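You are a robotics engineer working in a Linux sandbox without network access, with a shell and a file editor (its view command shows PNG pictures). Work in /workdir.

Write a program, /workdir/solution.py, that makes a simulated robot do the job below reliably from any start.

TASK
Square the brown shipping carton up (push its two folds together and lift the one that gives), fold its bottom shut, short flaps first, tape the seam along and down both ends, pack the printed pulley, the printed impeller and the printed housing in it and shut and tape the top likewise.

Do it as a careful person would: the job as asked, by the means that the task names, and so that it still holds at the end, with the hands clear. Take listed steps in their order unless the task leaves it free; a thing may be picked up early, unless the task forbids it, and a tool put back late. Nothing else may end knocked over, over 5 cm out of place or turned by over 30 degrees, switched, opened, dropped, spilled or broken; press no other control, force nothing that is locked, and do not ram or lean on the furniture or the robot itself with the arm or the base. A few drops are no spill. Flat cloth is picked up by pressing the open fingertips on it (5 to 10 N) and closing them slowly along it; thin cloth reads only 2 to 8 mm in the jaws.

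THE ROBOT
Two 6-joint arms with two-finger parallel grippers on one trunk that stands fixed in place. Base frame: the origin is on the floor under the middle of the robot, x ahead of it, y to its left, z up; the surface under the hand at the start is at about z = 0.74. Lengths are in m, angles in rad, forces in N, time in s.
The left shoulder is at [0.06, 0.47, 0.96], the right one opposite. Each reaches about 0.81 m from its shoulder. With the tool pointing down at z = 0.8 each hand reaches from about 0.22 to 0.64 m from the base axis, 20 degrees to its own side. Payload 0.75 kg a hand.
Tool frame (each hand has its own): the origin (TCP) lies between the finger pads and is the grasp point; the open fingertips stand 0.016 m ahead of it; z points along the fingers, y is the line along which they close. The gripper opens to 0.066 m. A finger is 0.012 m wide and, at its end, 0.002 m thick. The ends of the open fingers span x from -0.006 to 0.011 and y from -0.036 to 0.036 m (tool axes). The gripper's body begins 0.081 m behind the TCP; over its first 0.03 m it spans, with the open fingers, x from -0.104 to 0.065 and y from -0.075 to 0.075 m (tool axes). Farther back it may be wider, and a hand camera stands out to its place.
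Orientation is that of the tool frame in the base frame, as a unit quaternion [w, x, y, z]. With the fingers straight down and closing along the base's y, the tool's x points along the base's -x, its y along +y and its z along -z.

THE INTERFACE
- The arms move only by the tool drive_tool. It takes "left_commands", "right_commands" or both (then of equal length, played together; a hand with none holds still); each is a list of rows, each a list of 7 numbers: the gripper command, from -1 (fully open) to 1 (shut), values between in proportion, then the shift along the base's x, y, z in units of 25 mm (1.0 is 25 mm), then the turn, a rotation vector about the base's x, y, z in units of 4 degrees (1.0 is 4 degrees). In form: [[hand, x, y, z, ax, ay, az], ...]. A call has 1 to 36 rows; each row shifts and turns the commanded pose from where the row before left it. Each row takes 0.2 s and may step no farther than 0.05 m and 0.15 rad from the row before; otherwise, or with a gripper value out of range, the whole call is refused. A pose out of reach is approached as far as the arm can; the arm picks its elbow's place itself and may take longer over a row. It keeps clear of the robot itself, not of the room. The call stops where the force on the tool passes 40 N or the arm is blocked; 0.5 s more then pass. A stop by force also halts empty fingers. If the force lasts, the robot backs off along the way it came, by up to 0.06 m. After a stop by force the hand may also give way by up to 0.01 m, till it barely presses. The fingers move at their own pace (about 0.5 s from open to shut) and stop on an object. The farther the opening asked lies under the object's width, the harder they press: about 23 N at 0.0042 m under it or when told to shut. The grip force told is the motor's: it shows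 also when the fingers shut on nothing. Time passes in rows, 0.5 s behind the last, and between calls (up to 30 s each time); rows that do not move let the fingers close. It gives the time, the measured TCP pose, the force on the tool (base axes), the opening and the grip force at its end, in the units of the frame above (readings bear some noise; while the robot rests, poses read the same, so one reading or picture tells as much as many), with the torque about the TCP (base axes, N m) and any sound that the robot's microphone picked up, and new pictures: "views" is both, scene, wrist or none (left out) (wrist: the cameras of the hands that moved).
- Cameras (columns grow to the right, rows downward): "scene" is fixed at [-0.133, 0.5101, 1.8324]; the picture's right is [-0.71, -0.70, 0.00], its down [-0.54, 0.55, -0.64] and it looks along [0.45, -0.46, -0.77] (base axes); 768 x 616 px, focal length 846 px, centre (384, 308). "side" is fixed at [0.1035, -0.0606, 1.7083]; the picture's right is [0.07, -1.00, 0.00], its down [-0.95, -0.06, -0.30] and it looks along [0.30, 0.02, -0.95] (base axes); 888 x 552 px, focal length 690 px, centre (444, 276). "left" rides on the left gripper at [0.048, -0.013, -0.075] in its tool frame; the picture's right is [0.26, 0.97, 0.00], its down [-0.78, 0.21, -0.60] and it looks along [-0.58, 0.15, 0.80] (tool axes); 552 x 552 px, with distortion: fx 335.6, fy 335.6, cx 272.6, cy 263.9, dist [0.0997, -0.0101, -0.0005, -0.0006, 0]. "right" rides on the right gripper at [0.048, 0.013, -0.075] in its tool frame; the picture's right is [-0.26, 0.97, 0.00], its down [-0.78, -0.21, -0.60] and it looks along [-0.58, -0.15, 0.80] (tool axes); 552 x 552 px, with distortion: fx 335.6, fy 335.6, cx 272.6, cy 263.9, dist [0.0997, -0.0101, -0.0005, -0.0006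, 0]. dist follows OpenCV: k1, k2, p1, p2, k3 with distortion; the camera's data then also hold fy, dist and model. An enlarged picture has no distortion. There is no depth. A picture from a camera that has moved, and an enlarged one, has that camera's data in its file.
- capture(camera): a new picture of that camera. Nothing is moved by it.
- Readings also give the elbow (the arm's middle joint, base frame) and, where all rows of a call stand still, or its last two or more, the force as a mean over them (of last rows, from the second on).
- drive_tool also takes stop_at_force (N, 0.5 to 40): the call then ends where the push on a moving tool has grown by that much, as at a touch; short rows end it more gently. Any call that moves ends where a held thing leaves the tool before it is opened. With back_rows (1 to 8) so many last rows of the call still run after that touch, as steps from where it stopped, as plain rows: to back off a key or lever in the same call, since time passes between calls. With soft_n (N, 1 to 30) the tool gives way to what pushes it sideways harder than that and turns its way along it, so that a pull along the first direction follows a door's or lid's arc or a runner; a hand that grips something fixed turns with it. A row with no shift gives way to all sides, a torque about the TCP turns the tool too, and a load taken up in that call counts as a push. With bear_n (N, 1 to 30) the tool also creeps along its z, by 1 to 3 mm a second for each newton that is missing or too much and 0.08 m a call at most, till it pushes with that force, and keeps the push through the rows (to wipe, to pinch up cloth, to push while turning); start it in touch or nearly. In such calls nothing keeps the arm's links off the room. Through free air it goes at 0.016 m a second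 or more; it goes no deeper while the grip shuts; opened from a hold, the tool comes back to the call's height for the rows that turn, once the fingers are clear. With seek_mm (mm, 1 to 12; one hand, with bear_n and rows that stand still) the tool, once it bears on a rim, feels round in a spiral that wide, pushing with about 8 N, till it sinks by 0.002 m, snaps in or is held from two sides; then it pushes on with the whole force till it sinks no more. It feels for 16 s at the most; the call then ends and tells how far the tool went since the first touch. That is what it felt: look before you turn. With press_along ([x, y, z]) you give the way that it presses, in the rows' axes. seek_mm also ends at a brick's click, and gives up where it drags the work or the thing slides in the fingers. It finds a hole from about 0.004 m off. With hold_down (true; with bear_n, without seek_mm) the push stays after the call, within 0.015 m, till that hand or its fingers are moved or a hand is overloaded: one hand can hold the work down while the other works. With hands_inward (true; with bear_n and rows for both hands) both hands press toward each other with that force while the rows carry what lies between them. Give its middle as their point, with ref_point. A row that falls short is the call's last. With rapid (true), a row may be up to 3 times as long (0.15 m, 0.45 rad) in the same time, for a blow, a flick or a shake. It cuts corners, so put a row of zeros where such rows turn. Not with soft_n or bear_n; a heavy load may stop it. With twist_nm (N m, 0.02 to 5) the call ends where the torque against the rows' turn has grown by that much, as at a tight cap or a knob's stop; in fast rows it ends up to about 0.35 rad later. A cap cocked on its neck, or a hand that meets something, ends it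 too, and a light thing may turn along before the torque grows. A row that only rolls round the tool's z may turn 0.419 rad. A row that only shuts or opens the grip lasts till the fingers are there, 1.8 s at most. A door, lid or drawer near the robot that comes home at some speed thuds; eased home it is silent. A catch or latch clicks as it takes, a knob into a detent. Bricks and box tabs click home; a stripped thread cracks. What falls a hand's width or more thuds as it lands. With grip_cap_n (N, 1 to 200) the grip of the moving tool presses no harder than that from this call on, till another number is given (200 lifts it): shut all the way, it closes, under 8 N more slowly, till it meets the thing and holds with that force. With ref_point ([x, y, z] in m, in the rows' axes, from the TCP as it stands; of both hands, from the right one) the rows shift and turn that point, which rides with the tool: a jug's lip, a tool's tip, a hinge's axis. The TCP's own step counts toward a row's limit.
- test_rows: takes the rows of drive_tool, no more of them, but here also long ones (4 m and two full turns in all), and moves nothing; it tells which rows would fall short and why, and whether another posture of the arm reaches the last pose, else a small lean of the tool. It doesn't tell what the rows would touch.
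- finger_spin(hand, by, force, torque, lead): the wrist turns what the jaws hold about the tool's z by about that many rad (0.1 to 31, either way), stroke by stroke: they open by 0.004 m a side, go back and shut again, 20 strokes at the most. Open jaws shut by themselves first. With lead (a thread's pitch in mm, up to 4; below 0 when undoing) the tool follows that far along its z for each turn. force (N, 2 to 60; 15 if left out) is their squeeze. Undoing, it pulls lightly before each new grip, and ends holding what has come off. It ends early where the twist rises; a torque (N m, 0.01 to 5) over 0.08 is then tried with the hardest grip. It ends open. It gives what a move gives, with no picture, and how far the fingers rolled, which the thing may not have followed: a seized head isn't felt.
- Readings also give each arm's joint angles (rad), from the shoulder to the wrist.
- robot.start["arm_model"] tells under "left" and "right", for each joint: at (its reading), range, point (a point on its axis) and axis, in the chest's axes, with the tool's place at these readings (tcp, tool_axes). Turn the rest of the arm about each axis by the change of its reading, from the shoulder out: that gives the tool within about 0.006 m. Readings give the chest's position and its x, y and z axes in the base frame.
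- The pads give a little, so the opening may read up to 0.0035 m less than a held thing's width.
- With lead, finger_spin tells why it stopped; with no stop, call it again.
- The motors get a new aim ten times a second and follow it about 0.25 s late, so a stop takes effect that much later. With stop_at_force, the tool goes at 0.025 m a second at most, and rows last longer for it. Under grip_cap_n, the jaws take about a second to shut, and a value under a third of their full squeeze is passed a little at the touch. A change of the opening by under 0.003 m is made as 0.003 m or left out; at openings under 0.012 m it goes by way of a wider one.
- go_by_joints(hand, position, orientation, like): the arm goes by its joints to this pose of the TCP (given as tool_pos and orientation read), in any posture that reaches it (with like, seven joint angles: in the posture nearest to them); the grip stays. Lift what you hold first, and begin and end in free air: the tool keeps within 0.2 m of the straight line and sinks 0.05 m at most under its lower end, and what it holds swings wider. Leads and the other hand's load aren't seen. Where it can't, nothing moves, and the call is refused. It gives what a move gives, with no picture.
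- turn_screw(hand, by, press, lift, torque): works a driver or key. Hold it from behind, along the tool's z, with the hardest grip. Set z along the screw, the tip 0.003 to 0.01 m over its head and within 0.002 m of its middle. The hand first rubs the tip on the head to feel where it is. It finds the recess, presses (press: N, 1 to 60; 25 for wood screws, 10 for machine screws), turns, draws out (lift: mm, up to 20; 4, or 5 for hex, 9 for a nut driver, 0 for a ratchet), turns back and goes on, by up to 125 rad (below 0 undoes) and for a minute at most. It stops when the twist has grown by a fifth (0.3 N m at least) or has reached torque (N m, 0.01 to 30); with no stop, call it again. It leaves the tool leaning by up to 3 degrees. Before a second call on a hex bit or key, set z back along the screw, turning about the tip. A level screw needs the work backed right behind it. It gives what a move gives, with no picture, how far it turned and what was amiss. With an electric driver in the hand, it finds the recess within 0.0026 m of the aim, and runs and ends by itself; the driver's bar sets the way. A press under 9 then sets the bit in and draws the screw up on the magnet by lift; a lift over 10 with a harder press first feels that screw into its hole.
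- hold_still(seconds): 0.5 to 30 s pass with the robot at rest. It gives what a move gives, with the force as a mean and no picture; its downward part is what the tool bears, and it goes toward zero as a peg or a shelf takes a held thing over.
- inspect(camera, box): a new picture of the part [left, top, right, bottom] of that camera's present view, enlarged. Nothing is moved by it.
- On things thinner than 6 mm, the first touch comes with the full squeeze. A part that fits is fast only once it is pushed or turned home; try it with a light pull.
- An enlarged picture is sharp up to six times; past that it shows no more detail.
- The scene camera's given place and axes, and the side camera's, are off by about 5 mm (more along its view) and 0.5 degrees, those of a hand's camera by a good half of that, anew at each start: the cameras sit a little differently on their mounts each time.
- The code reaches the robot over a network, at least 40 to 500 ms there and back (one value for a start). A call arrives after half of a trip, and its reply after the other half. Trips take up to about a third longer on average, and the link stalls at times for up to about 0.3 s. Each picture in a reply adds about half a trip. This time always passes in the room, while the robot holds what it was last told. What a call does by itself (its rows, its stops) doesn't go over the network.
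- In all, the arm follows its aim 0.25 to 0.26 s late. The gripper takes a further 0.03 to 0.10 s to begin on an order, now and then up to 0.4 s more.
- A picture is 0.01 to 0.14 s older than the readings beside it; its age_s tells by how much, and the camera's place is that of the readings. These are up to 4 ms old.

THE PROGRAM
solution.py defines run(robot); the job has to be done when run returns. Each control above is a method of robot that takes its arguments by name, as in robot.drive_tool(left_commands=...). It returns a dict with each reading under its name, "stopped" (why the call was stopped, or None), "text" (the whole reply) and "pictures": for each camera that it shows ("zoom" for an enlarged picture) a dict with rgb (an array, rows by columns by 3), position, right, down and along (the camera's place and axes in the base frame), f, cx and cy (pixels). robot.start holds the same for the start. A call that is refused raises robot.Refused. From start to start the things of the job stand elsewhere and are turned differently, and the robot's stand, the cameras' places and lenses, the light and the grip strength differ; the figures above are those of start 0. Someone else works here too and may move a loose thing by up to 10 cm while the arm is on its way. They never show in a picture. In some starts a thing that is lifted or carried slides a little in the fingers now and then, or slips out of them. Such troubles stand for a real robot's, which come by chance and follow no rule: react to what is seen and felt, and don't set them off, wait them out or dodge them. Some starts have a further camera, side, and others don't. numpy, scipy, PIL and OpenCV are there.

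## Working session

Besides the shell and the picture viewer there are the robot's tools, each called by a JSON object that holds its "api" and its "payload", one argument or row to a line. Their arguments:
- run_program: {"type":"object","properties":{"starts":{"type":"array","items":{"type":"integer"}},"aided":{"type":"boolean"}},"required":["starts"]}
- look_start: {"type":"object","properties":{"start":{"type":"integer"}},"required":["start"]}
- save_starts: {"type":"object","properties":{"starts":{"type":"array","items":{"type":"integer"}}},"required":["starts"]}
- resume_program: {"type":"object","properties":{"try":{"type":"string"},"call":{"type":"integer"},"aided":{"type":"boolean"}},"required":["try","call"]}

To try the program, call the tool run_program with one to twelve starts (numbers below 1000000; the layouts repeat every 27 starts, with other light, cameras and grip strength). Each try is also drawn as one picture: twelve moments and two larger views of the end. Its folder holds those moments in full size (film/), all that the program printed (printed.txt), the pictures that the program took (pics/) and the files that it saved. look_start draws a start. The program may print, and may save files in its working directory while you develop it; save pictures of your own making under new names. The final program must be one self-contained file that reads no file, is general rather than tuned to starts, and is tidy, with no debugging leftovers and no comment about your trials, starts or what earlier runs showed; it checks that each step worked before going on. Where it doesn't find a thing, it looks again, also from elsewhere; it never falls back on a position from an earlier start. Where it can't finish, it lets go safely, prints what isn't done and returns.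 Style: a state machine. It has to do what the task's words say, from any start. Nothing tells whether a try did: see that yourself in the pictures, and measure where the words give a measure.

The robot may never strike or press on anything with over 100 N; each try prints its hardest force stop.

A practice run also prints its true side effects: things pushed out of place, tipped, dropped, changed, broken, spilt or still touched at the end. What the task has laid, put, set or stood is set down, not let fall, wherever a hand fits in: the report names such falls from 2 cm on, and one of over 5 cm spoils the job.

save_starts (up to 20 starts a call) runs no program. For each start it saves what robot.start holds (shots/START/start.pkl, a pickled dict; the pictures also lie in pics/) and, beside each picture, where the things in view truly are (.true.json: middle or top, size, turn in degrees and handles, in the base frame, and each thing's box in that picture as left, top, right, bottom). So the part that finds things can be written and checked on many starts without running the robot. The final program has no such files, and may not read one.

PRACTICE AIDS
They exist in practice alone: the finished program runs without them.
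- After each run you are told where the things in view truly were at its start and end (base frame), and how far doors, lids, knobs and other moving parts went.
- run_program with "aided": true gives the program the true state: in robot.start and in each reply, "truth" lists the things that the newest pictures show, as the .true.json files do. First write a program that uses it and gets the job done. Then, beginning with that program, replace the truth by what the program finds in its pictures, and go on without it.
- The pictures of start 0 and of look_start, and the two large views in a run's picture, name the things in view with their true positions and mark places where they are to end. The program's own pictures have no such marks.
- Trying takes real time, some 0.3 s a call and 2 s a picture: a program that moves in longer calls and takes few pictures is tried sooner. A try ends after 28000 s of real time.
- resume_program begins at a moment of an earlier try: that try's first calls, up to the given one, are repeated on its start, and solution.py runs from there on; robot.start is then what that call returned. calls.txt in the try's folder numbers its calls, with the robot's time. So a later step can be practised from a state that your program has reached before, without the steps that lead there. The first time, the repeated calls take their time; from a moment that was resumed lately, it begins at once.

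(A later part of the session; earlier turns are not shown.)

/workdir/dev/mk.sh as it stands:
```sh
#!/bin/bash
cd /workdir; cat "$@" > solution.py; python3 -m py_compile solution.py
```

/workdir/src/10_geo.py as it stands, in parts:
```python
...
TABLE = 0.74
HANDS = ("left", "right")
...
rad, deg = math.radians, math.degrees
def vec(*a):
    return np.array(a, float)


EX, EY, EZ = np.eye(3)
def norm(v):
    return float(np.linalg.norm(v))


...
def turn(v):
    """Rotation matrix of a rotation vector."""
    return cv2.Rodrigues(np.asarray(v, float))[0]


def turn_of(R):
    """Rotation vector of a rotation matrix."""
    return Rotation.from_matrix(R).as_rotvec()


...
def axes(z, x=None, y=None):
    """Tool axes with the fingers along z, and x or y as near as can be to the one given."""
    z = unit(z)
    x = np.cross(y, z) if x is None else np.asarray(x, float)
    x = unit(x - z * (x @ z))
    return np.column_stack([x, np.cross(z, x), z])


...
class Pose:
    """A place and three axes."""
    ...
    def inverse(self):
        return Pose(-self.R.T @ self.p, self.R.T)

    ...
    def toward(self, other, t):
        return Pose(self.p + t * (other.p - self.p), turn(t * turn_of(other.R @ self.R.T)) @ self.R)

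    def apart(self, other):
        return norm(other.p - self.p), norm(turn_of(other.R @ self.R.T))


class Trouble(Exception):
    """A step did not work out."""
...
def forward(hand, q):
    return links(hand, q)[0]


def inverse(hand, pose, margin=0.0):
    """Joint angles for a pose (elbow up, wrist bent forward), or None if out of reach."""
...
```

```bash
cd /workdir; cat > src/20_arms.py <<'E'
# -------------------------------------------------------------------- arms

OPEN, SHUT = -1.0, 1.0
ROW_SHIFT, ROW_TURN, ROWS = 0.045, 0.14, 36
DRAG = np.zeros(6)  # how far friction keeps each joint behind its command


def opening(width):
    """The gripper command for this gap between the fingers."""
    return 1 - 2 * min(width / 0.066, 1)


class Arms:
    """Moves the hands to true poses: the joints' zero errors and their friction are made up for."""

    def __init__(self, robot):
        self.robot, self.reading = robot, robot.start
        self.zero = {hand: np.zeros(6) for hand in HANDS}
        self.grip = {hand: OPEN if self.gap(hand) > 0.06 else SHUT for hand in HANDS}
        self.sent, self.aim, self.lead = {}, {}, {}
        for hand in HANDS:
            self.restart(hand)

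    def restart(self, hand):
        """The robot's command has fallen back to where the hand is."""
        self.sent[hand], self.aim[hand], self.lead[hand] = self.told_pose(hand), self.joints(hand), np.zeros(6)

    def set_zero(self, hand, zero):
        self.aim[hand] = self.aim[hand] + zero - self.zero[hand]
        self.zero[hand] = zero

    def told_pose(self, hand):
        w, x, y, z = self.reading[hand + "_orientation"]
        return Pose(self.reading[hand + "_tool_pos"], Rotation.from_quat([x, y, z, w]).as_matrix())

    def told_joints(self, hand):
        return np.delete(np.array(self.reading[hand + "_joint angles"], float), 2)

    def joints(self, hand):
        return self.told_joints(hand) + self.zero[hand]

    def pose(self, hand):
        return forward(hand, self.joints(hand))

    def goal(self, hand):
        return forward(hand, self.aim[hand])

    def miss(self, hand):
        """How far the hand stands from its goal."""
        return self.pose(hand).p - self.goal(hand).p

    def gap(self, hand):
        return self.reading[hand + "_finger_gap"]

    @staticmethod
    def solve(hand, pose):
        q = inverse(hand, pose)
        if q is None:
            raise Trouble("the %s hand cannot reach %s" % (hand, np.round(pose.p, 3)))
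        return q

    def play(self, tracks, **options):
        """Plays lists of joint angles, one a row. False if the robot stopped on the way."""
        count = max(len(track) for track in tracks.values())
        for first in range(0, count, ROWS):
            commands = {}
            for hand, track in tracks.items():
                rows = commands[hand + "_commands"] = []
                for i in range(first, min(count, first + ROWS)):
                    q = track[min(i, len(track) - 1)]
                    self.lead[hand] = np.clip(self.lead[hand] + 4 * (q - self.aim[hand]), -DRAG, DRAG)
                    was, now = self.sent[hand], forward(hand, q - self.zero[hand] + self.lead[hand])
                    shift, angle = was.apart(now)
                    now = was.toward(now, 1 / max(1, shift / 0.0495, angle / 0.149))
                    rows.append([self.grip[hand], *((now.p - was.p) / 0.025).tolist(),
                                 *(turn_of(now.R @ was.R.T) / rad(4)).tolist()])
                    self.aim[hand], self.sent[hand] = q, now
            self.reading = self.robot.drive_tool(**commands, **options)
            if self.reading["stopped"]:
                for hand in tracks:
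                    self.restart(hand)
                return False
        return True

    def follow(self, paths, step=ROW_SHIFT, twist=ROW_TURN, rest=0, **options):
        """The hands pass through their lists of poses together, on straight lines."""
        last = {hand: self.goal(hand) for hand in paths}
        tracks = {hand: [] for hand in paths}
        for i in range(max(len(path) for path in paths.values())):
            goals = {hand: path[min(i, len(path) - 1)] for hand, path in paths.items()}
            spans = [last[hand].apart(goals[hand]) for hand in paths]
            count = max(1, *(math.ceil(max(shift / step, angle / twist)) for shift, angle in spans))
            for hand in paths:
                tracks[hand] += [self.solve(hand, last[hand].toward(goals[hand], (k + 1) / count)) for k in range(count)]
            last = goals
        return self.play({hand: track + track[-1:] * rest for hand, track in tracks.items()}, **options)

    def move(self, goals, **options):
        return self.follow({hand: [goal] for hand, goal in goals.items()}, **options)

    def shift(self, shifts, **options):
        return self.move({hand: self.goal(hand) + shift for hand, shift in shifts.items()}, **options)

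    def swing(self, goals, rest=0, **options):
        """The hands go to poses, or to joint angles, by their joints."""
        tracks = {}
        for hand, goal in goals.items():
            start, end = self.aim[hand], self.solve(hand, goal) if isinstance(goal, Pose) else goal
            ts = np.linspace(0, 1, 21)
            poses = [forward(hand, start + t * (end - start)) for t in ts]
            spans = [a.apart(b) for a, b in zip(poses, poses[1:])]
            least = np.abs(end - start).max() / 20 / 0.2 + 1e-6
            cost = np.cumsum([0] + [max(shift / ROW_SHIFT, angle / ROW_TURN, least) for shift, angle in spans])
            marks = np.linspace(0, cost[-1], math.ceil(cost[-1]) + 1)[1:]
            tracks[hand] = [start + t * (end - start) for t in np.interp(marks, cost, ts)] + [end] * rest
        return self.play(tracks, **options)

    def set_grip(self, grips, **options):
        self.grip.update(grips)
        return self.play({hand: [self.aim[hand]] * 2 for hand in grips}, **options)

    def settle(self, hands, within=0.002, tries=3):
        """Corrects what is left of the joints' errors, in free air."""
        for _ in range(tries):
            off = [hand for hand in hands if norm(self.miss(hand)) > within]
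            if not off:
                break
            for hand in off:
                self.lead[hand] = self.lead[hand] + self.aim[hand] - self.joints(hand)
            self.play({hand: [self.aim[hand]] for hand in off})


E
cat > src/30_cams.py <<'E'
# ----------------------------------------------------------------- cameras


class View:
    """One picture with its camera's lens and true pose."""

    def __init__(self, name, picture, arms):
        self.name, self.rgb = name, np.ascontiguousarray(picture["rgb"])
        self.focal = vec(picture["f"], picture.get("fy") or picture["f"])
        self.centre = vec(picture["cx"], picture["cy"]) - 0.5
        self.dist = np.zeros(5) if picture.get("dist") is None else np.asarray(picture["dist"], float)
        R = np.column_stack([picture[key] for key in ("right", "down", "along")])
        self.pose = self.told = Pose(picture["position"], Rotation.from_matrix(R).as_matrix())
        self.joints = {hand: arms.told_joints(hand) for hand in HANDS}
        if name in HANDS:
            self.mount = arms.told_pose(name).inverse() @ self.told

    def correct(self, zero, errors):
        """Puts the camera where it truly is, given the joints' zero errors and the mounts' errors."""
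        error = errors.get(self.name, np.zeros(6))
        base = self.told
        if self.name in HANDS:
            base = forward(self.name, self.joints[self.name] + zero[self.name]) @ self.mount
        self.pose = base @ Pose(error[:3], turn(error[3:]))

    def bend(self, x, y):
        k1, k2, p1, p2, k3 = self.dist
        r = np.minimum(x * x + y * y, 3.0)
        gain = 1 + r * (k1 + r * (k2 + r * k3))
        return x * gain + 2 * p1 * x * y + p2 * (r + 2 * x * x), y * gain + p1 * (r + 2 * y * y) + 2 * p2 * x * y

    def pixel(self, points):
        """Where points show; those behind the camera land far outside."""
        d = (np.asarray(points, float) - self.pose.p) @ self.pose.R
        depth = np.maximum(d[..., 2], 1e-3)
        px = np.stack(self.bend(d[..., 0] / depth, d[..., 1] / depth), -1) * self.focal + self.centre
        return np.where(d[..., 2:] > 0.01, np.clip(px, -1e4, 1e4), -1e4)

    def ray(self, pixels):
        seen = (np.asarray(pixels, float) - self.centre) / self.focal
        n = seen.copy()
        for _ in range(8 if self.dist.any() else 0):
            n += seen - np.stack(self.bend(n[..., 0], n[..., 1]), -1)
        return np.concatenate([n, np.ones(n.shape[:-1] + (1,))], -1) @ self.pose.R.T

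    def at_height(self, pixels, z):
        d = self.ray(pixels)
        return self.pose.p + d * (z - self.pose.p[2]) / np.minimum(d[..., 2:], -1e-3)

    def sample(self, image, points, blend=cv2.INTER_LINEAR):
        """The image's values at a grid of points; zero outside the picture."""
        px = self.pixel(points).astype(np.float32)
        return cv2.remap(image, px[..., 0], px[..., 1], blend)

    def green(self):
        r, g, b = cv2.split(cv2.GaussianBlur(self.rgb, (0, 0), 0.8).astype(np.float32))
        return (g > 1.1 * r + 3) & (g > 0.93 * b) & (g > 45)


class Map:
    """A grid over the table, rows along x and columns along y."""

    def __init__(self, cell, xs=(0.12, 0.84), ys=(-0.8, 0.7)):
        self.cell, self.corner = cell, vec(xs[0], ys[0])
        self.xy = np.stack(np.meshgrid(np.arange(*xs, cell), np.arange(*ys, cell), indexing="ij"), -1)

    def at(self, z):
        return np.concatenate([self.xy, np.full(self.xy.shape[:2] + (1,), z)], -1)

    def index(self, point):
        i = np.round((np.asarray(point)[..., :2] - self.corner) / self.cell).astype(int)
        return np.clip(i[..., 0], 0, self.xy.shape[0] - 1), np.clip(i[..., 1], 0, self.xy.shape[1] - 1)


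def box_kernel(n):
    return np.ones((n, n), np.uint8)


class Calibration:
    """Finds the joints' zero errors and the cameras' true mounts by matching the table's grain between pictures."""

    GRID = Map(0.00125)
    PATCH = 22

    def __init__(self, views):
        self.views = views
        self.names = sorted({view.name for view in views})
        spread = [[0.02, 0.01, 0.01, 0.05, 0.04, 0.05]] * 2
        spread += [[0.003] * 3 + [0.005] * 3 if name in HANDS else [0.006] * 3 + [0.009] * 3 for name in self.names]
        self.spread = np.concatenate(spread)
        self.values = np.zeros(len(self.spread))
        self.apply(self.values)

    def apply(self, values):
        parts = values.reshape(-1, 6)
        self.zero, self.errors = dict(zip(HANDS, parts)), dict(zip(self.names, parts[2:]))
        for view in self.views:
            view.correct(self.zero, self.errors)

    def grain(self, view):
        """The table's grain as seen from straight above, and where it is seen."""
        points = self.GRID.at(TABLE)
        green = cv2.morphologyEx(view.green().astype(np.uint8), cv2.MORPH_CLOSE, box_kernel(5))
        seen = view.sample(cv2.erode(green, box_kernel(5)), points, cv2.INTER_NEAREST).astype(np.float32)
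        seen *= np.linalg.norm(points - view.pose.p, axis=-1) * 0.45 < view.pose.p[2] - TABLE
        light = view.sample(np.log(cv2.GaussianBlur(view.rgb.sum(-1).astype(np.float32), (0, 0), 0.7) + 20), points)
        fine, coarse = (cv2.GaussianBlur(light * seen, (0, 0), s) / (cv2.GaussianBlur(seen, (0, 0), s) + 1e-3)
                        for s in (0.9, 3.5))
        return np.clip((fine - coarse) * seen, -0.1, 0.1), cv2.blur(seen, (2 * self.PATCH + 1,) * 2)

    def match(self, a, b, reach, stride):
        """Points of the map a and where their grain lies on the map b."""
        (grain_a, cover_a), (grain_b, cover_b) = a, b
        w, pairs = self.PATCH, []
        wide = cv2.copyMakeBorder(grain_b, reach, reach, reach, reach, cv2.BORDER_CONSTANT)
        usable = (cover_a > 0.85) & (cover_b > (0.4 if reach > 20 else 0.8))
        for i, j in np.argwhere(usable[w:-w:stride, w:-w:stride]) * stride + w:
            score = cv2.matchTemplate(wide[i - w:i + w + 2 * reach + 1, j - w:j + w + 2 * reach + 1],
                                      grain_a[i - w:i + w + 1, j - w:j + w + 1], cv2.TM_CCORR)
            m, n = np.unravel_index(score.argmax(), score.shape)
            if not (0 < m < 2 * reach and 0 < n < 2 * reach):
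                continue
            found = wide[i - w + m:i + w + m + 1, j - w + n:j + w + n + 1]
            if score[m, n] > 0.35 * norm(found) * norm(grain_a[i - w:i + w + 1, j - w:j + w + 1]):
                peak = [0.5 * (s[0] - s[2]) / (s[0] - 2 * s[1] + s[2] - 1e-12)
                        for s in (score[m - 1:m + 2, n], score[m, n - 1:n + 2])]
                pairs.append([self.GRID.xy[i, j], self.GRID.xy[i, j] + (vec(m, n) - reach + peak) * self.GRID.cell])
        if len(pairs) < 8:
            return None
        pairs = np.array(pairs)
        _, agree = cv2.estimateAffine2D(pairs[:, 0] * 1000, pairs[:, 1] * 1000, ransacReprojThreshold=4)
        pairs = pairs[agree[:, 0] > 0]
        if len(pairs) < 8 or agree.mean() < 0.25:
            return None
        pairs = pairs[::math.ceil(len(pairs) / 24)]
        return np.concatenate([pairs, np.full((len(pairs), 2, 1), TABLE)], -1)

    def refine(self, reach, stride):
        """One round of matching and fitting. Gives the matched pictures of each camera and the error left."""
        maps = [self.grain(view) for view in self.views]
        ties = []
        for i, a in enumerate(self.views):
            for j, b in enumerate(self.views[:i]):
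                pairs = self.match(maps[i], maps[j], reach, stride)
                if pairs is not None:
                    ties.append((i, a.pixel(pairs[:, 0]), j, b.pixel(pairs[:, 1])))
        if not ties:
            return {}, math.inf
        owner = np.concatenate([np.full(len(tie[1]), tie[k]) for k in (0, 2) for tie in ties])
        pixels = np.concatenate([tie[k] for k in (1, 3) for tie in ties])
        rays = {i: self.views[i].ray(pixels[owner == i]) @ self.views[i].pose.R for i in set(owner)}

        def misfit(values):
            self.apply(values)
            points = np.zeros((len(owner), 2))
            for i, ray in rays.items():
                camera = self.views[i].pose
                d = ray @ camera.R.T
                points[owner == i] = camera.p[:2] + d[:, :2] * (TABLE - camera.p[2]) / d[:, 2:]
            first, second = np.split(points, 2)
            return np.concatenate([(first - second).ravel() / 0.001, values / self.spread])

        fit = least_squares(misfit, self.values, x_scale=self.spread, loss="soft_l1", max_nfev=15)
        self.values = fit.x
        self.apply(self.values)
        matched = {name: sum(self.views[i].name == name for i in rays) for name in self.names}
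        return matched, float(np.median(np.abs(fit.fun[:-len(self.values)]))) * 0.001

    def run(self):
        for reach, stride in ((48, 24), (24, 24), (8, 22), (4, 22)):
            matched, error = self.refine(reach, stride)
        return all(matched.get(hand, 0) >= 4 for hand in HANDS) and error < 0.001


SURVEY = np.radians([[41, 24, 62, -2, 92, -92], [89, 10, 106, -68, 92, -74], [71, -7, 130, -97, 44, -64],
                     [41, 28, 63, 1, 86, 107], [-24, -27, 144, 74, 58, 94], [-44, -44, 155, 68, 78, 24]])
PARK = np.radians([0, -40, 120, 0, 85, 0])


E
cat > dev/dbg.py <<'E'
import pickle,time,os
np.set_printoptions(precision=4,suppress=True,linewidth=170)
TR={}
def tr(robot,tag='',cam='scene',quiet=False):
    r=robot.capture(camera=cam); TR.clear()
    for t in r.get('truth',[]) or []: TR[t['name'].replace('brown shipping ','')]=t
    c=TR.get('carton')
    if not quiet: print(tag,'| C',c and (c['centre'],c['yaw'],c['tilt']),' '.join(sorted(''.join(w[0] for w in k.split()[1:3])+'=%g'%v['now'] for k,v in TR.items() if 'now' in v and abs(v['now'])>.5 and 'back wall' not in k)))
    return r
def show(arms,tag='',hands=HANDS):
    print(tag,'t=%.0f'%arms.reading['clock'],*['%s p%s miss%s F%s'%(h[0],np.round(arms.pose(h).p,3),np.round(arms.miss(h)*1e3).astype(int),np.round(arms.reading[h+'_ft_force']).astype(int)) for h in hands],arms.reading['stopped'] or '')
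E
cat > dev/e7.py <<'E'
def run(robot):
    arms=Arms(robot); views=[]
    for k in range(6):
        arms.swing({'left':SURVEY[(k+3)%6],'right':SURVEY[k]},rest=1,views='wrist')
        views+=[View(h,arms.reading['pictures'][h],arms) for h in HANDS]
    arms.swing({h:PARK for h in HANDS})
    views+=[View(c,robot.capture(camera=c)['pictures'][c],arms) for c in('scene','side')]
    t=time.process_time(); cal=Calibration(views); print(cal.run(),time.process_time()-t)
    print(np.degrees(cal.zero['left']),np.degrees(cal.zero['right'])); 
    for h in HANDS: arms.set_zero(h,cal.zero[h])
    log=[]
    for q0 in([35,25,70,0,80,0],[30,10,110,90,70,-60],[10,-10,120,40,60,30]):
        q0=np.radians(q0); arms.swing({h:q0 for h in HANDS})
        for d in(.06,-.06,.06,-.06):
            arms.swing({h:q0+d*vec(1,1,-1,1,1,1) for h in HANDS})
            print(*[np.degrees(arms.joints(h)-arms.aim[h]).round(2) for h in HANDS])
    arms.swing({'left':PARK}); sil=[]
    for g in(OPEN,SHUT):
      arms.grip['right']=g
      for z,x in((EY,EZ),(EY,-EX),(vec(0,.2,1),-EX)):
        p=vec(.36,-.2,1.0) if z[2]==0 else vec(.36,-.3,1.2)
        arms.swing({'right':Pose(p,axes(z,x=x))},rest=1) if inverse('right',Pose(p,axes(z,x=x))) is not None else print('no')
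        c=views[-1].pixel(arms.pose('right')@vec(0,0,-.09)); 
        v=View('side',robot.inspect(camera='side',box=[int(c[0]-120),int(c[1]-120),int(c[0]+120),int(c[1]+120)])['pictures']['zoom'],arms); v.correct(cal.zero,cal.errors)
        sil.append((arms.pose('right').__dict__,{k:(x.__dict__ if isinstance(x,Pose) else x) for k,x in v.__dict__.items()}))
    pickle.dump((cal.zero,cal.errors,sil,[{k:(x.__dict__ if isinstance(x,Pose) else x) for k,x in v.__dict__.items()} for v in views]),open('cal.pkl','wb'))
E
python3 - <<'E'
exec(open('/workdir/src/10_geo.py').read()); exec(open('/workdir/src/20_arms.py').read()); exec(open('/workdir/src/30_cams.py').read())
S=list(SURVEY)+[SURVEY[0]]
for a,b in list(zip(S,S[1:]))+[(S[2],PARK),(S[5],PARK)]:
    P=np.array([forward('right',a+t*(b-a)).p for t in np.linspace(0,1,20)]); print(P.min(0).round(2),P.max(0).round(2))
print(forward('right',PARK).p)
E
dev/mk.sh src/*.py dev/dbg.py dev/e7.py
```

```text
[ 0.25 -0.16  1.01] [ 0.43 -0.13  1.05]
[ 0.25 -0.13  1.04] [ 0.32 -0.13  1.05]
[ 0.32 -0.18  0.99] [ 0.44 -0.13  1.04]
[ 0.36 -0.43  0.99] [ 0.44 -0.14  1.04]
[ 0.28 -0.43  1.03] [ 0.36 -0.43  1.03]
[ 0.28 -0.43  1.03] [ 0.43 -0.16  1.05]
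[ 0.26 -0.48  1.04] [ 0.39 -0.13  1.09]
[ 0.24 -0.47  1.02] [ 0.28 -0.42  1.09]
[ 0.26033252 -0.47        1.08728988]
```

{"api": "run_program", "payload": {
  "starts": [15],
  "aided": true
}}

```text
start 15: the program ran to its end; ended at 84 s after 35 calls; force stops 0; side effects: none; picture: runs/014_start15/film.png
truly, at the start (base frame, m): brown shipping carton middle [0.37, -0.095, 0.742], turned -90.0 degrees; printed pulley middle [0.282, 0.121, 0.755], turned -2.0 degrees; brown shipping carton inside top [0.325, -0.095, 0.818], turned -90.0 degrees; printed impeller middle [0.585, 0.117, 0.754], turned 124.0 degrees; printed housing middle [0.429, 0.256, 0.757], turned -140.0 degrees; brown shipping carton left wall middle [0.37, -0.06, 0.748], turned to 2.0 degrees (shut 90.0, open 0.0); brown shipping carton left bottom flap middle [0.285, -0.06, 0.748], turned to 0.0 degrees (shut 90.0, open 0.0); brown shipping carton front bottom flap middle [0.281, -0.095, 0.742], turned to 0.0 degrees (shut 90.0, open 0.0); brown shipping carton back wall middle [0.37, -0.245, 0.751], turned to 178.0 degrees (shut 90.0, open 0.0); brown shipping carton back bottom flap middle [0.281, -0.245, 0.751], turned to 0.0 degrees (shut 90.0, open 0.0); brown shipping carton left top flap middle [0.455, -0.06, 0.748], turned to 0.0 degrees (shut 90.0, open 0.0); brown shipping carton front top flap middle [0.459, -0.095, 0.742], turned to 0.0 degrees (shut 90.0, open 0.0); brown shipping carton right wall middle [0.37, -0.28, 0.744], turned to 2.0 degrees (shut 90.0, open 0.0); brown shipping carton back top flap middle [0.459, -0.245, 0.751], turned to 0.0 degrees (shut 90.0, open 0.0); brown shipping carton right bottom flap middle [0.285, -0.28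, 0.744], turned to -0.0 degrees (shut 90.0, open 0.0); brown shipping carton right top flap middle [0.455, -0.28, 0.744], turned to -0.0 degrees (shut 90.0, open 0.0)
truly, at the end (base frame, m): brown shipping carton middle [0.37, -0.095, 0.742], turned -90.0 degrees; printed pulley middle [0.282, 0.121, 0.755], turned -2.0 degrees; brown shipping carton inside top [0.325, -0.095, 0.818], turned -90.0 degrees; printed impeller middle [0.585, 0.117, 0.754], turned 124.0 degrees; printed housing middle [0.429, 0.256, 0.757], turned -140.0 degrees; brown shipping carton back wall middle [0.37, -0.245, 0.751], turned to 178.0 degrees (shut 90.0, open 0.0); brown shipping carton back bottom flap middle [0.281, -0.245, 0.751], turned to 0.0 degrees (shut 90.0, open 0.0); brown shipping carton right wall middle [0.37, -0.28, 0.744], turned to 2.0 degrees (shut 90.0, open 0.0); brown shipping carton back top flap middle [0.459, -0.245, 0.751], turned to 0.0 degrees (shut 90.0, open 0.0); brown shipping carton right bottom flap middle [0.285, -0.28, 0.744], turned to -0.0 degrees (shut 90.0, open 0.0); brown shipping carton right top flap middle [0.455, -0.28, 0.744], turned to -0.0 degrees (shut 90.0, open 0.0); brown shipping carton left wall middle [0.37, -0.06, 0.748], turned to 2.0 degrees (shut 90.0, open 0.0); brown shipping carton front bottom flap middle [0.281, -0.095, 0.742], turned to 0.0 degrees (shut 90.0, open 0.0); brown shipping carton front top flap middle [0.459, -0.095, 0.742], turned to 0.0 degrees (shut 90.0, open 0.0); brown shipping carton left bottom flap middle [0.285, -0.06, 0.748], turned to 0.0 degrees (shut 90.0, open 0.0); brown shipping carton left top flap middle [0.455, -0.06, 0.748], turned to 0.0 degrees (shut 90.0, open 0.0)
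truly, parts that move: brown shipping carton left wall turns from 90 (shut) to 0 (open) degrees: 2 at the start, 2 to 2 on the way, 2 at the end; brown shipping carton left bottom flap turns from 90 (shut) to 0 (open) degrees: 0 at the start, 0 to 0 on the way, 0 at the end; brown shipping carton front bottom flap turns from 90 (shut) to 0 (open) degrees: 0 at the start, 0 to 0 on the way, 0 at the end; brown shipping carton back wall turns from 90 (shut) to 0 (open) degrees: 178 at the start, 178 to 178 on the way, 178 at the end; brown shipping carton back bottom flap turns from 90 (shut) to 0 (open) degrees: 0 at the start, 0 to 0 on the way, 0 at the end; brown shipping carton left top flap turns from 90 (shut) to 0 (open) degrees: 0 at the start, 0 to 0 on the way, 0 at the end; brown shipping carton front top flap turns from 90 (shut) to 0 (open) degrees: 0 at the start, 0 to 0 on the way, 0 at the end; brown shipping carton right wall turns from 90 (shut) to 0 (open) degrees: 2 at the start, 2 to 2 on the way, 2 at the end
True 13.277450097
[-1.2325 -0.3498  0.1544  4.7308 -1.4659 -1.3388] [-0.572   0.1155  0.0557 -0.5146  0.582  -2.5268]
[-0.65  0.32  0.17  0.78  0.52 -1.  ] [-0.34 -1.05  1.68  0.63 -0.18 -0.87]
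[-0.71  1.58 -1.21  1.46  1.15 -0.71] [-0.45  1.36 -0.67  1.55  1.03 -0.41]
[-0.48  0.09 -0.    0.72  0.81 -0.59] [-0.51 -0.42  1.22  0.75 -0.06 -0.98]
[-0.42  1.18 -0.69  1.46  1.27 -0.59] [-0.74  1.36 -0.96  1.43  1.31 -0.46]
[-0.29  0.02  0.68 -0.01  0.38 -0.07] [ 0.08 -0.32  0.58  0.24 -0.15  0.06]
[-0.01  0.88 -0.3   0.56  1.07  0.79] [0.14 0.83 0.01 1.04 0.71 0.52]
[-0.06 -0.38  1.19  0.27  0.1  -0.18] [ 0.31 -0.32  1.27  0.53 -0.55 -0.45]
[ 0.22  1.4  -0.81  0.79  1.07  0.91] [ 0.48  0.94 -0.39  0.93  0.6   1.04]
[-0.29 -1.18  1.22 -0.32 -0.22  0.4 ] [ 0.2  -1.23  0.72 -0.58 -0.35  1.16]
[ 0.11 -0.09 -0.56  0.48  0.99  0.69] [ 0.37 -0.37 -0.08  0.22  0.34  1.22]
[-0.46 -1.29  1.28 -0.2  -0.22  0.12] [ 0.31 -1.52  1.29 -0.87 -0.86  1.22]
[ 0.28 -0.2  -0.38  0.48  0.59  0.92] [ 0.54 -0.66  0.09  0.11  0.23  1.33]
no
no
```

```bash
cd /workdir; ls; wc -l src/* dev/*; nproc; free -g
```

```text
__pycache__
dev
mont.py
pics
runs
shots
solution.py
src
start0
summ.py
  133 src/10_geo.py
  132 src/20_arms.py
  179 src/30_cams.py
   54 dev/a1.py
   33 dev/a2.py
   13 dev/a3.py
   27 dev/a4.py
   68 dev/base.py
   26 dev/cam.py
   11 dev/dbg.py
   28 dev/e1.py
   21 dev/e2.py
   18 dev/e3.py
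   18 dev/e4.py
   20 dev/e5.py
   24 dev/e6.py
   26 dev/e7.py
   28 dev/kin.py
    2 dev/mk.sh
  861 total
2
               total        used        free      shared  buff/cache   available
Mem:               3           0           3           0           0           3
Swap:              0           0           0
```

```bash
cd /workdir; cat src/10_geo.py src/20_arms.py
```

```text
import math

import cv2
import numpy as np
from scipy.optimize import least_squares
from scipy.spatial.transform import Rotation

# ---------------------------------------------------------------- geometry

TABLE = 0.74
HANDS = ("left", "right")
SIDE = {"left": 1.0, "right": -1.0}
rad, deg = math.radians, math.degrees


def vec(*a):
    return np.array(a, float)


EX, EY, EZ = np.eye(3)


def norm(v):
    return float(np.linalg.norm(v))


def unit(v):
    return np.asarray(v, float) / norm(v)


def turn(v):
    """Rotation matrix of a rotation vector."""
    return cv2.Rodrigues(np.asarray(v, float))[0]


def turn_of(R):
    """Rotation vector of a rotation matrix."""
    return Rotation.from_matrix(R).as_rotvec()


def heading(a):
    return vec(math.cos(a), math.sin(a), 0)


def wrap(a, period=2 * math.pi):
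    return (a + period / 2) % period - period / 2


def axes(z, x=None, y=None):
    """Tool axes with the fingers along z, and x or y as near as can be to the one given."""
    z = unit(z)
    x = np.cross(y, z) if x is None else np.asarray(x, float)
    x = unit(x - z * (x @ z))
    return np.column_stack([x, np.cross(z, x), z])


def slanted(toward, dip):
    """The direction that points along a level vector and dips by so many degrees."""
    return unit(toward) * math.cos(rad(dip)) - EZ * math.sin(rad(dip))


class Pose:
    """A place and three axes."""

    def __init__(self, p, R):
        self.p, self.R = np.asarray(p, float), np.asarray(R, float)

    def __matmul__(self, other):
        if isinstance(other, Pose):
            return Pose(self.p + self.R @ other.p, self.R @ other.R)
        return self.p + np.asarray(other, float) @ self.R.T

    def __add__(self, shift):
        return Pose(self.p + shift, self.R)

    def inverse(self):
        return Pose(-self.R.T @ self.p, self.R.T)

    def about(self, centre, rotvec):
        S = turn(rotvec)
        return Pose(centre + S @ (self.p - centre), S @ self.R)

    def toward(self, other, t):
        return Pose(self.p + t * (other.p - self.p), turn(t * turn_of(other.R @ self.R.T)) @ self.R)

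    def apart(self, other):
        return norm(other.p - self.p), norm(turn_of(other.R @ self.R.T))


class Trouble(Exception):
    """A step did not work out."""


# -------------------------------------------------------------- kinematics

SHOULDER = {hand: vec(0.06, 0.47 * SIDE[hand], 0.96) for hand in HANDS}
UPPER_ARM, ELBOW_SET, FOREARM, WRIST = math.hypot(0.3, 0.06), math.atan2(0.06, 0.3), 0.3, 0.2
JOINT_RANGE = np.array([[-3.05, 3.05], [-1.81, 1.22], [0.035, 3.10], [-3.05, 3.05], [-1.83, 2.19], [-3.05, 3.05]])
FLANGE = np.array([[0, 0, 1.0], [0, 1, 0], [-1, 0, 0]])


def links(hand, q):
    """The tool's pose, the elbow and the wrist at these joint angles."""
    s = -SIDE[hand]
    waist = turn(EZ * s * q[0])
    elbow = SHOULDER[hand] + waist @ turn(EY * (q[1] + ELBOW_SET)) @ EZ * UPPER_ARM
    forearm = waist @ turn(EY * (q[1] + q[2] - math.pi / 2))
    wrist = elbow + forearm @ EX * FOREARM
    tool = forearm @ turn(EX * s * q[3]) @ turn(EY * q[4]) @ turn(EX * s * q[5])
    return Pose(wrist + tool @ EX * WRIST, tool @ FLANGE), elbow, wrist


def forward(hand, q):
    return links(hand, q)[0]


def inverse(hand, pose, margin=0.0):
    """Joint angles for a pose (elbow up, wrist bent forward), or None if out of reach."""
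    s = -SIDE[hand]
    d = pose.p - pose.R[:, 2] * WRIST - SHOULDER[hand]
    span, out = norm(d), math.hypot(d[0], d[1])
    c = (UPPER_ARM ** 2 + span ** 2 - FOREARM ** 2) / (2 * UPPER_ARM * span)
    if abs(c) > 1:
        return None
    waist, lean = math.atan2(d[1], d[0]), math.atan2(out, d[2]) - math.acos(c)
    dip = math.atan2(UPPER_ARM * math.cos(lean) - d[2], out - UPPER_ARM * math.sin(lean))
    M = (turn(EZ * waist) @ turn(EY * dip)).T @ pose.R @ FLANGE.T
    q = vec(s * waist, lean - ELBOW_SET, dip - lean + ELBOW_SET + math.pi / 2, s * math.atan2(M[1, 0], -M[2, 0]),
            math.acos(np.clip(M[0, 0], -1, 1)), s * math.atan2(M[0, 1], M[0, 2]))
    inside = (q > JOINT_RANGE[:, 0] + margin).all() and (q < JOINT_RANGE[:, 1] - margin).all()
    return q if inside and q[4] > margin else None


# -------------------------------------------------------------------- arms

OPEN, SHUT = -1.0, 1.0
ROW_SHIFT, ROW_TURN, ROWS = 0.045, 0.14, 36
DRAG = np.zeros(6)  # how far friction keeps each joint behind its command


def opening(width):
    """The gripper command for this gap between the fingers."""
    return 1 - 2 * min(width / 0.066, 1)


class Arms:
    """Moves the hands to true poses: the joints' zero errors and their friction are made up for."""

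    def __init__(self, robot):
        self.robot, self.reading = robot, robot.start
        self.zero = {hand: np.zeros(6) for hand in HANDS}
        self.grip = {hand: OPEN if self.gap(hand) > 0.06 else SHUT for hand in HANDS}
        self.sent, self.aim, self.lead = {}, {}, {}
        for hand in HANDS:
            self.restart(hand)

    def restart(self, hand):
        """The robot's command has fallen back to where the hand is."""
        self.sent[hand], self.aim[hand], self.lead[hand] = self.told_pose(hand), self.joints(hand), np.zeros(6)

    def set_zero(self, hand, zero):
        self.aim[hand] = self.aim[hand] + zero - self.zero[hand]
        self.zero[hand] = zero

    def told_pose(self, hand):
        w, x, y, z = self.reading[hand + "_orientation"]
        return Pose(self.reading[hand + "_tool_pos"], Rotation.from_quat([x, y, z, w]).as_matrix())

    def told_joints(self, hand):
        return np.delete(np.array(self.reading[hand + "_joint angles"], float), 2)

    def joints(self, hand):
        return self.told_joints(hand) + self.zero[hand]

    def pose(self, hand):
        return forward(hand, self.joints(hand))

    def goal(self, hand):
        return forward(hand, self.aim[hand])

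    def miss(self, hand):
        """How far the hand stands from its goal."""
        return self.pose(hand).p - self.goal(hand).p

    def gap(self, hand):
        return self.reading[hand + "_finger_gap"]

    @staticmethod
    def solve(hand, pose):
        q = inverse(hand, pose)
        if q is None:
            raise Trouble("the %s hand cannot reach %s" % (hand, np.round(pose.p, 3)))
        return q

    def play(self, tracks, **options):
        """Plays lists of joint angles, one a row. False if the robot stopped on the way."""
        count = max(len(track) for track in tracks.values())
        for first in range(0, count, ROWS):
            commands = {}
            for hand, track in tracks.items():
                rows = commands[hand + "_commands"] = []
                for i in range(first, min(count, first + ROWS)):
                    q = track[min(i, len(track) - 1)]
                    self.lead[hand] = np.clip(self.lead[hand] + 4 * (q - self.aim[hand]), -DRAG, DRAG)
                    was, now = self.sent[hand], forward(hand, q - self.zero[hand] + self.lead[hand])
                    shift, angle = was.apart(now)
                    now = was.toward(now, 1 / max(1, shift / 0.0495, angle / 0.149))
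                    rows.append([self.grip[hand], *((now.p - was.p) / 0.025).tolist(),
                                 *(turn_of(now.R @ was.R.T) / rad(4)).tolist()])
                    self.aim[hand], self.sent[hand] = q, now
            self.reading = self.robot.drive_tool(**commands, **options)
            if self.reading["stopped"]:
                for hand in tracks:
                    self.restart(hand)
                return False
        return True

    def follow(self, paths, step=ROW_SHIFT, twist=ROW_TURN, rest=0, **options):
        """The hands pass through their lists of poses together, on straight lines."""
        last = {hand: self.goal(hand) for hand in paths}
        tracks = {hand: [] for hand in paths}
        for i in range(max(len(path) for path in paths.values())):
            goals = {hand: path[min(i, len(path) - 1)] for hand, path in paths.items()}
            spans = [last[hand].apart(goals[hand]) for hand in paths]
            count = max(1, *(math.ceil(max(shift / step, angle / twist)) for shift, angle in spans))
            for hand in paths:
                tracks[hand] += [self.solve(hand, last[hand].toward(goals[hand], (k + 1) / count)) for k in range(count)]
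            last = goals
        return self.play({hand: track + track[-1:] * rest for hand, track in tracks.items()}, **options)

    def move(self, goals, **options):
        return self.follow({hand: [goal] for hand, goal in goals.items()}, **options)

    def shift(self, shifts, **options):
        return self.move({hand: self.goal(hand) + shift for hand, shift in shifts.items()}, **options)

    def swing(self, goals, rest=0, **options):
        """The hands go to poses, or to joint angles, by their joints."""
        tracks = {}
        for hand, goal in goals.items():
            start, end = self.aim[hand], self.solve(hand, goal) if isinstance(goal, Pose) else goal
            ts = np.linspace(0, 1, 21)
            poses = [forward(hand, start + t * (end - start)) for t in ts]
            spans = [a.apart(b) for a, b in zip(poses, poses[1:])]
            least = np.abs(end - start).max() / 20 / 0.2 + 1e-6
            cost = np.cumsum([0] + [max(shift / ROW_SHIFT, angle / ROW_TURN, least) for shift, angle in spans])
            marks = np.linspace(0, cost[-1], math.ceil(cost[-1]) + 1)[1:]
            tracks[hand] = [start + t * (end - start) for t in np.interp(marks, cost, ts)] + [end] * rest
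        return self.play(tracks, **options)

    def set_grip(self, grips, **options):
        self.grip.update(grips)
        return self.play({hand: [self.aim[hand]] * 2 for hand in grips}, **options)

    def settle(self, hands, within=0.002, tries=3):
        """Corrects what is left of the joints' errors, in free air."""
        for _ in range(tries):
            off = [hand for hand in hands if norm(self.miss(hand)) > within]
            if not off:
                break
            for hand in off:
                self.lead[hand] = self.lead[hand] + self.aim[hand] - self.joints(hand)
            self.play({hand: [self.aim[hand]] for hand in off})
```

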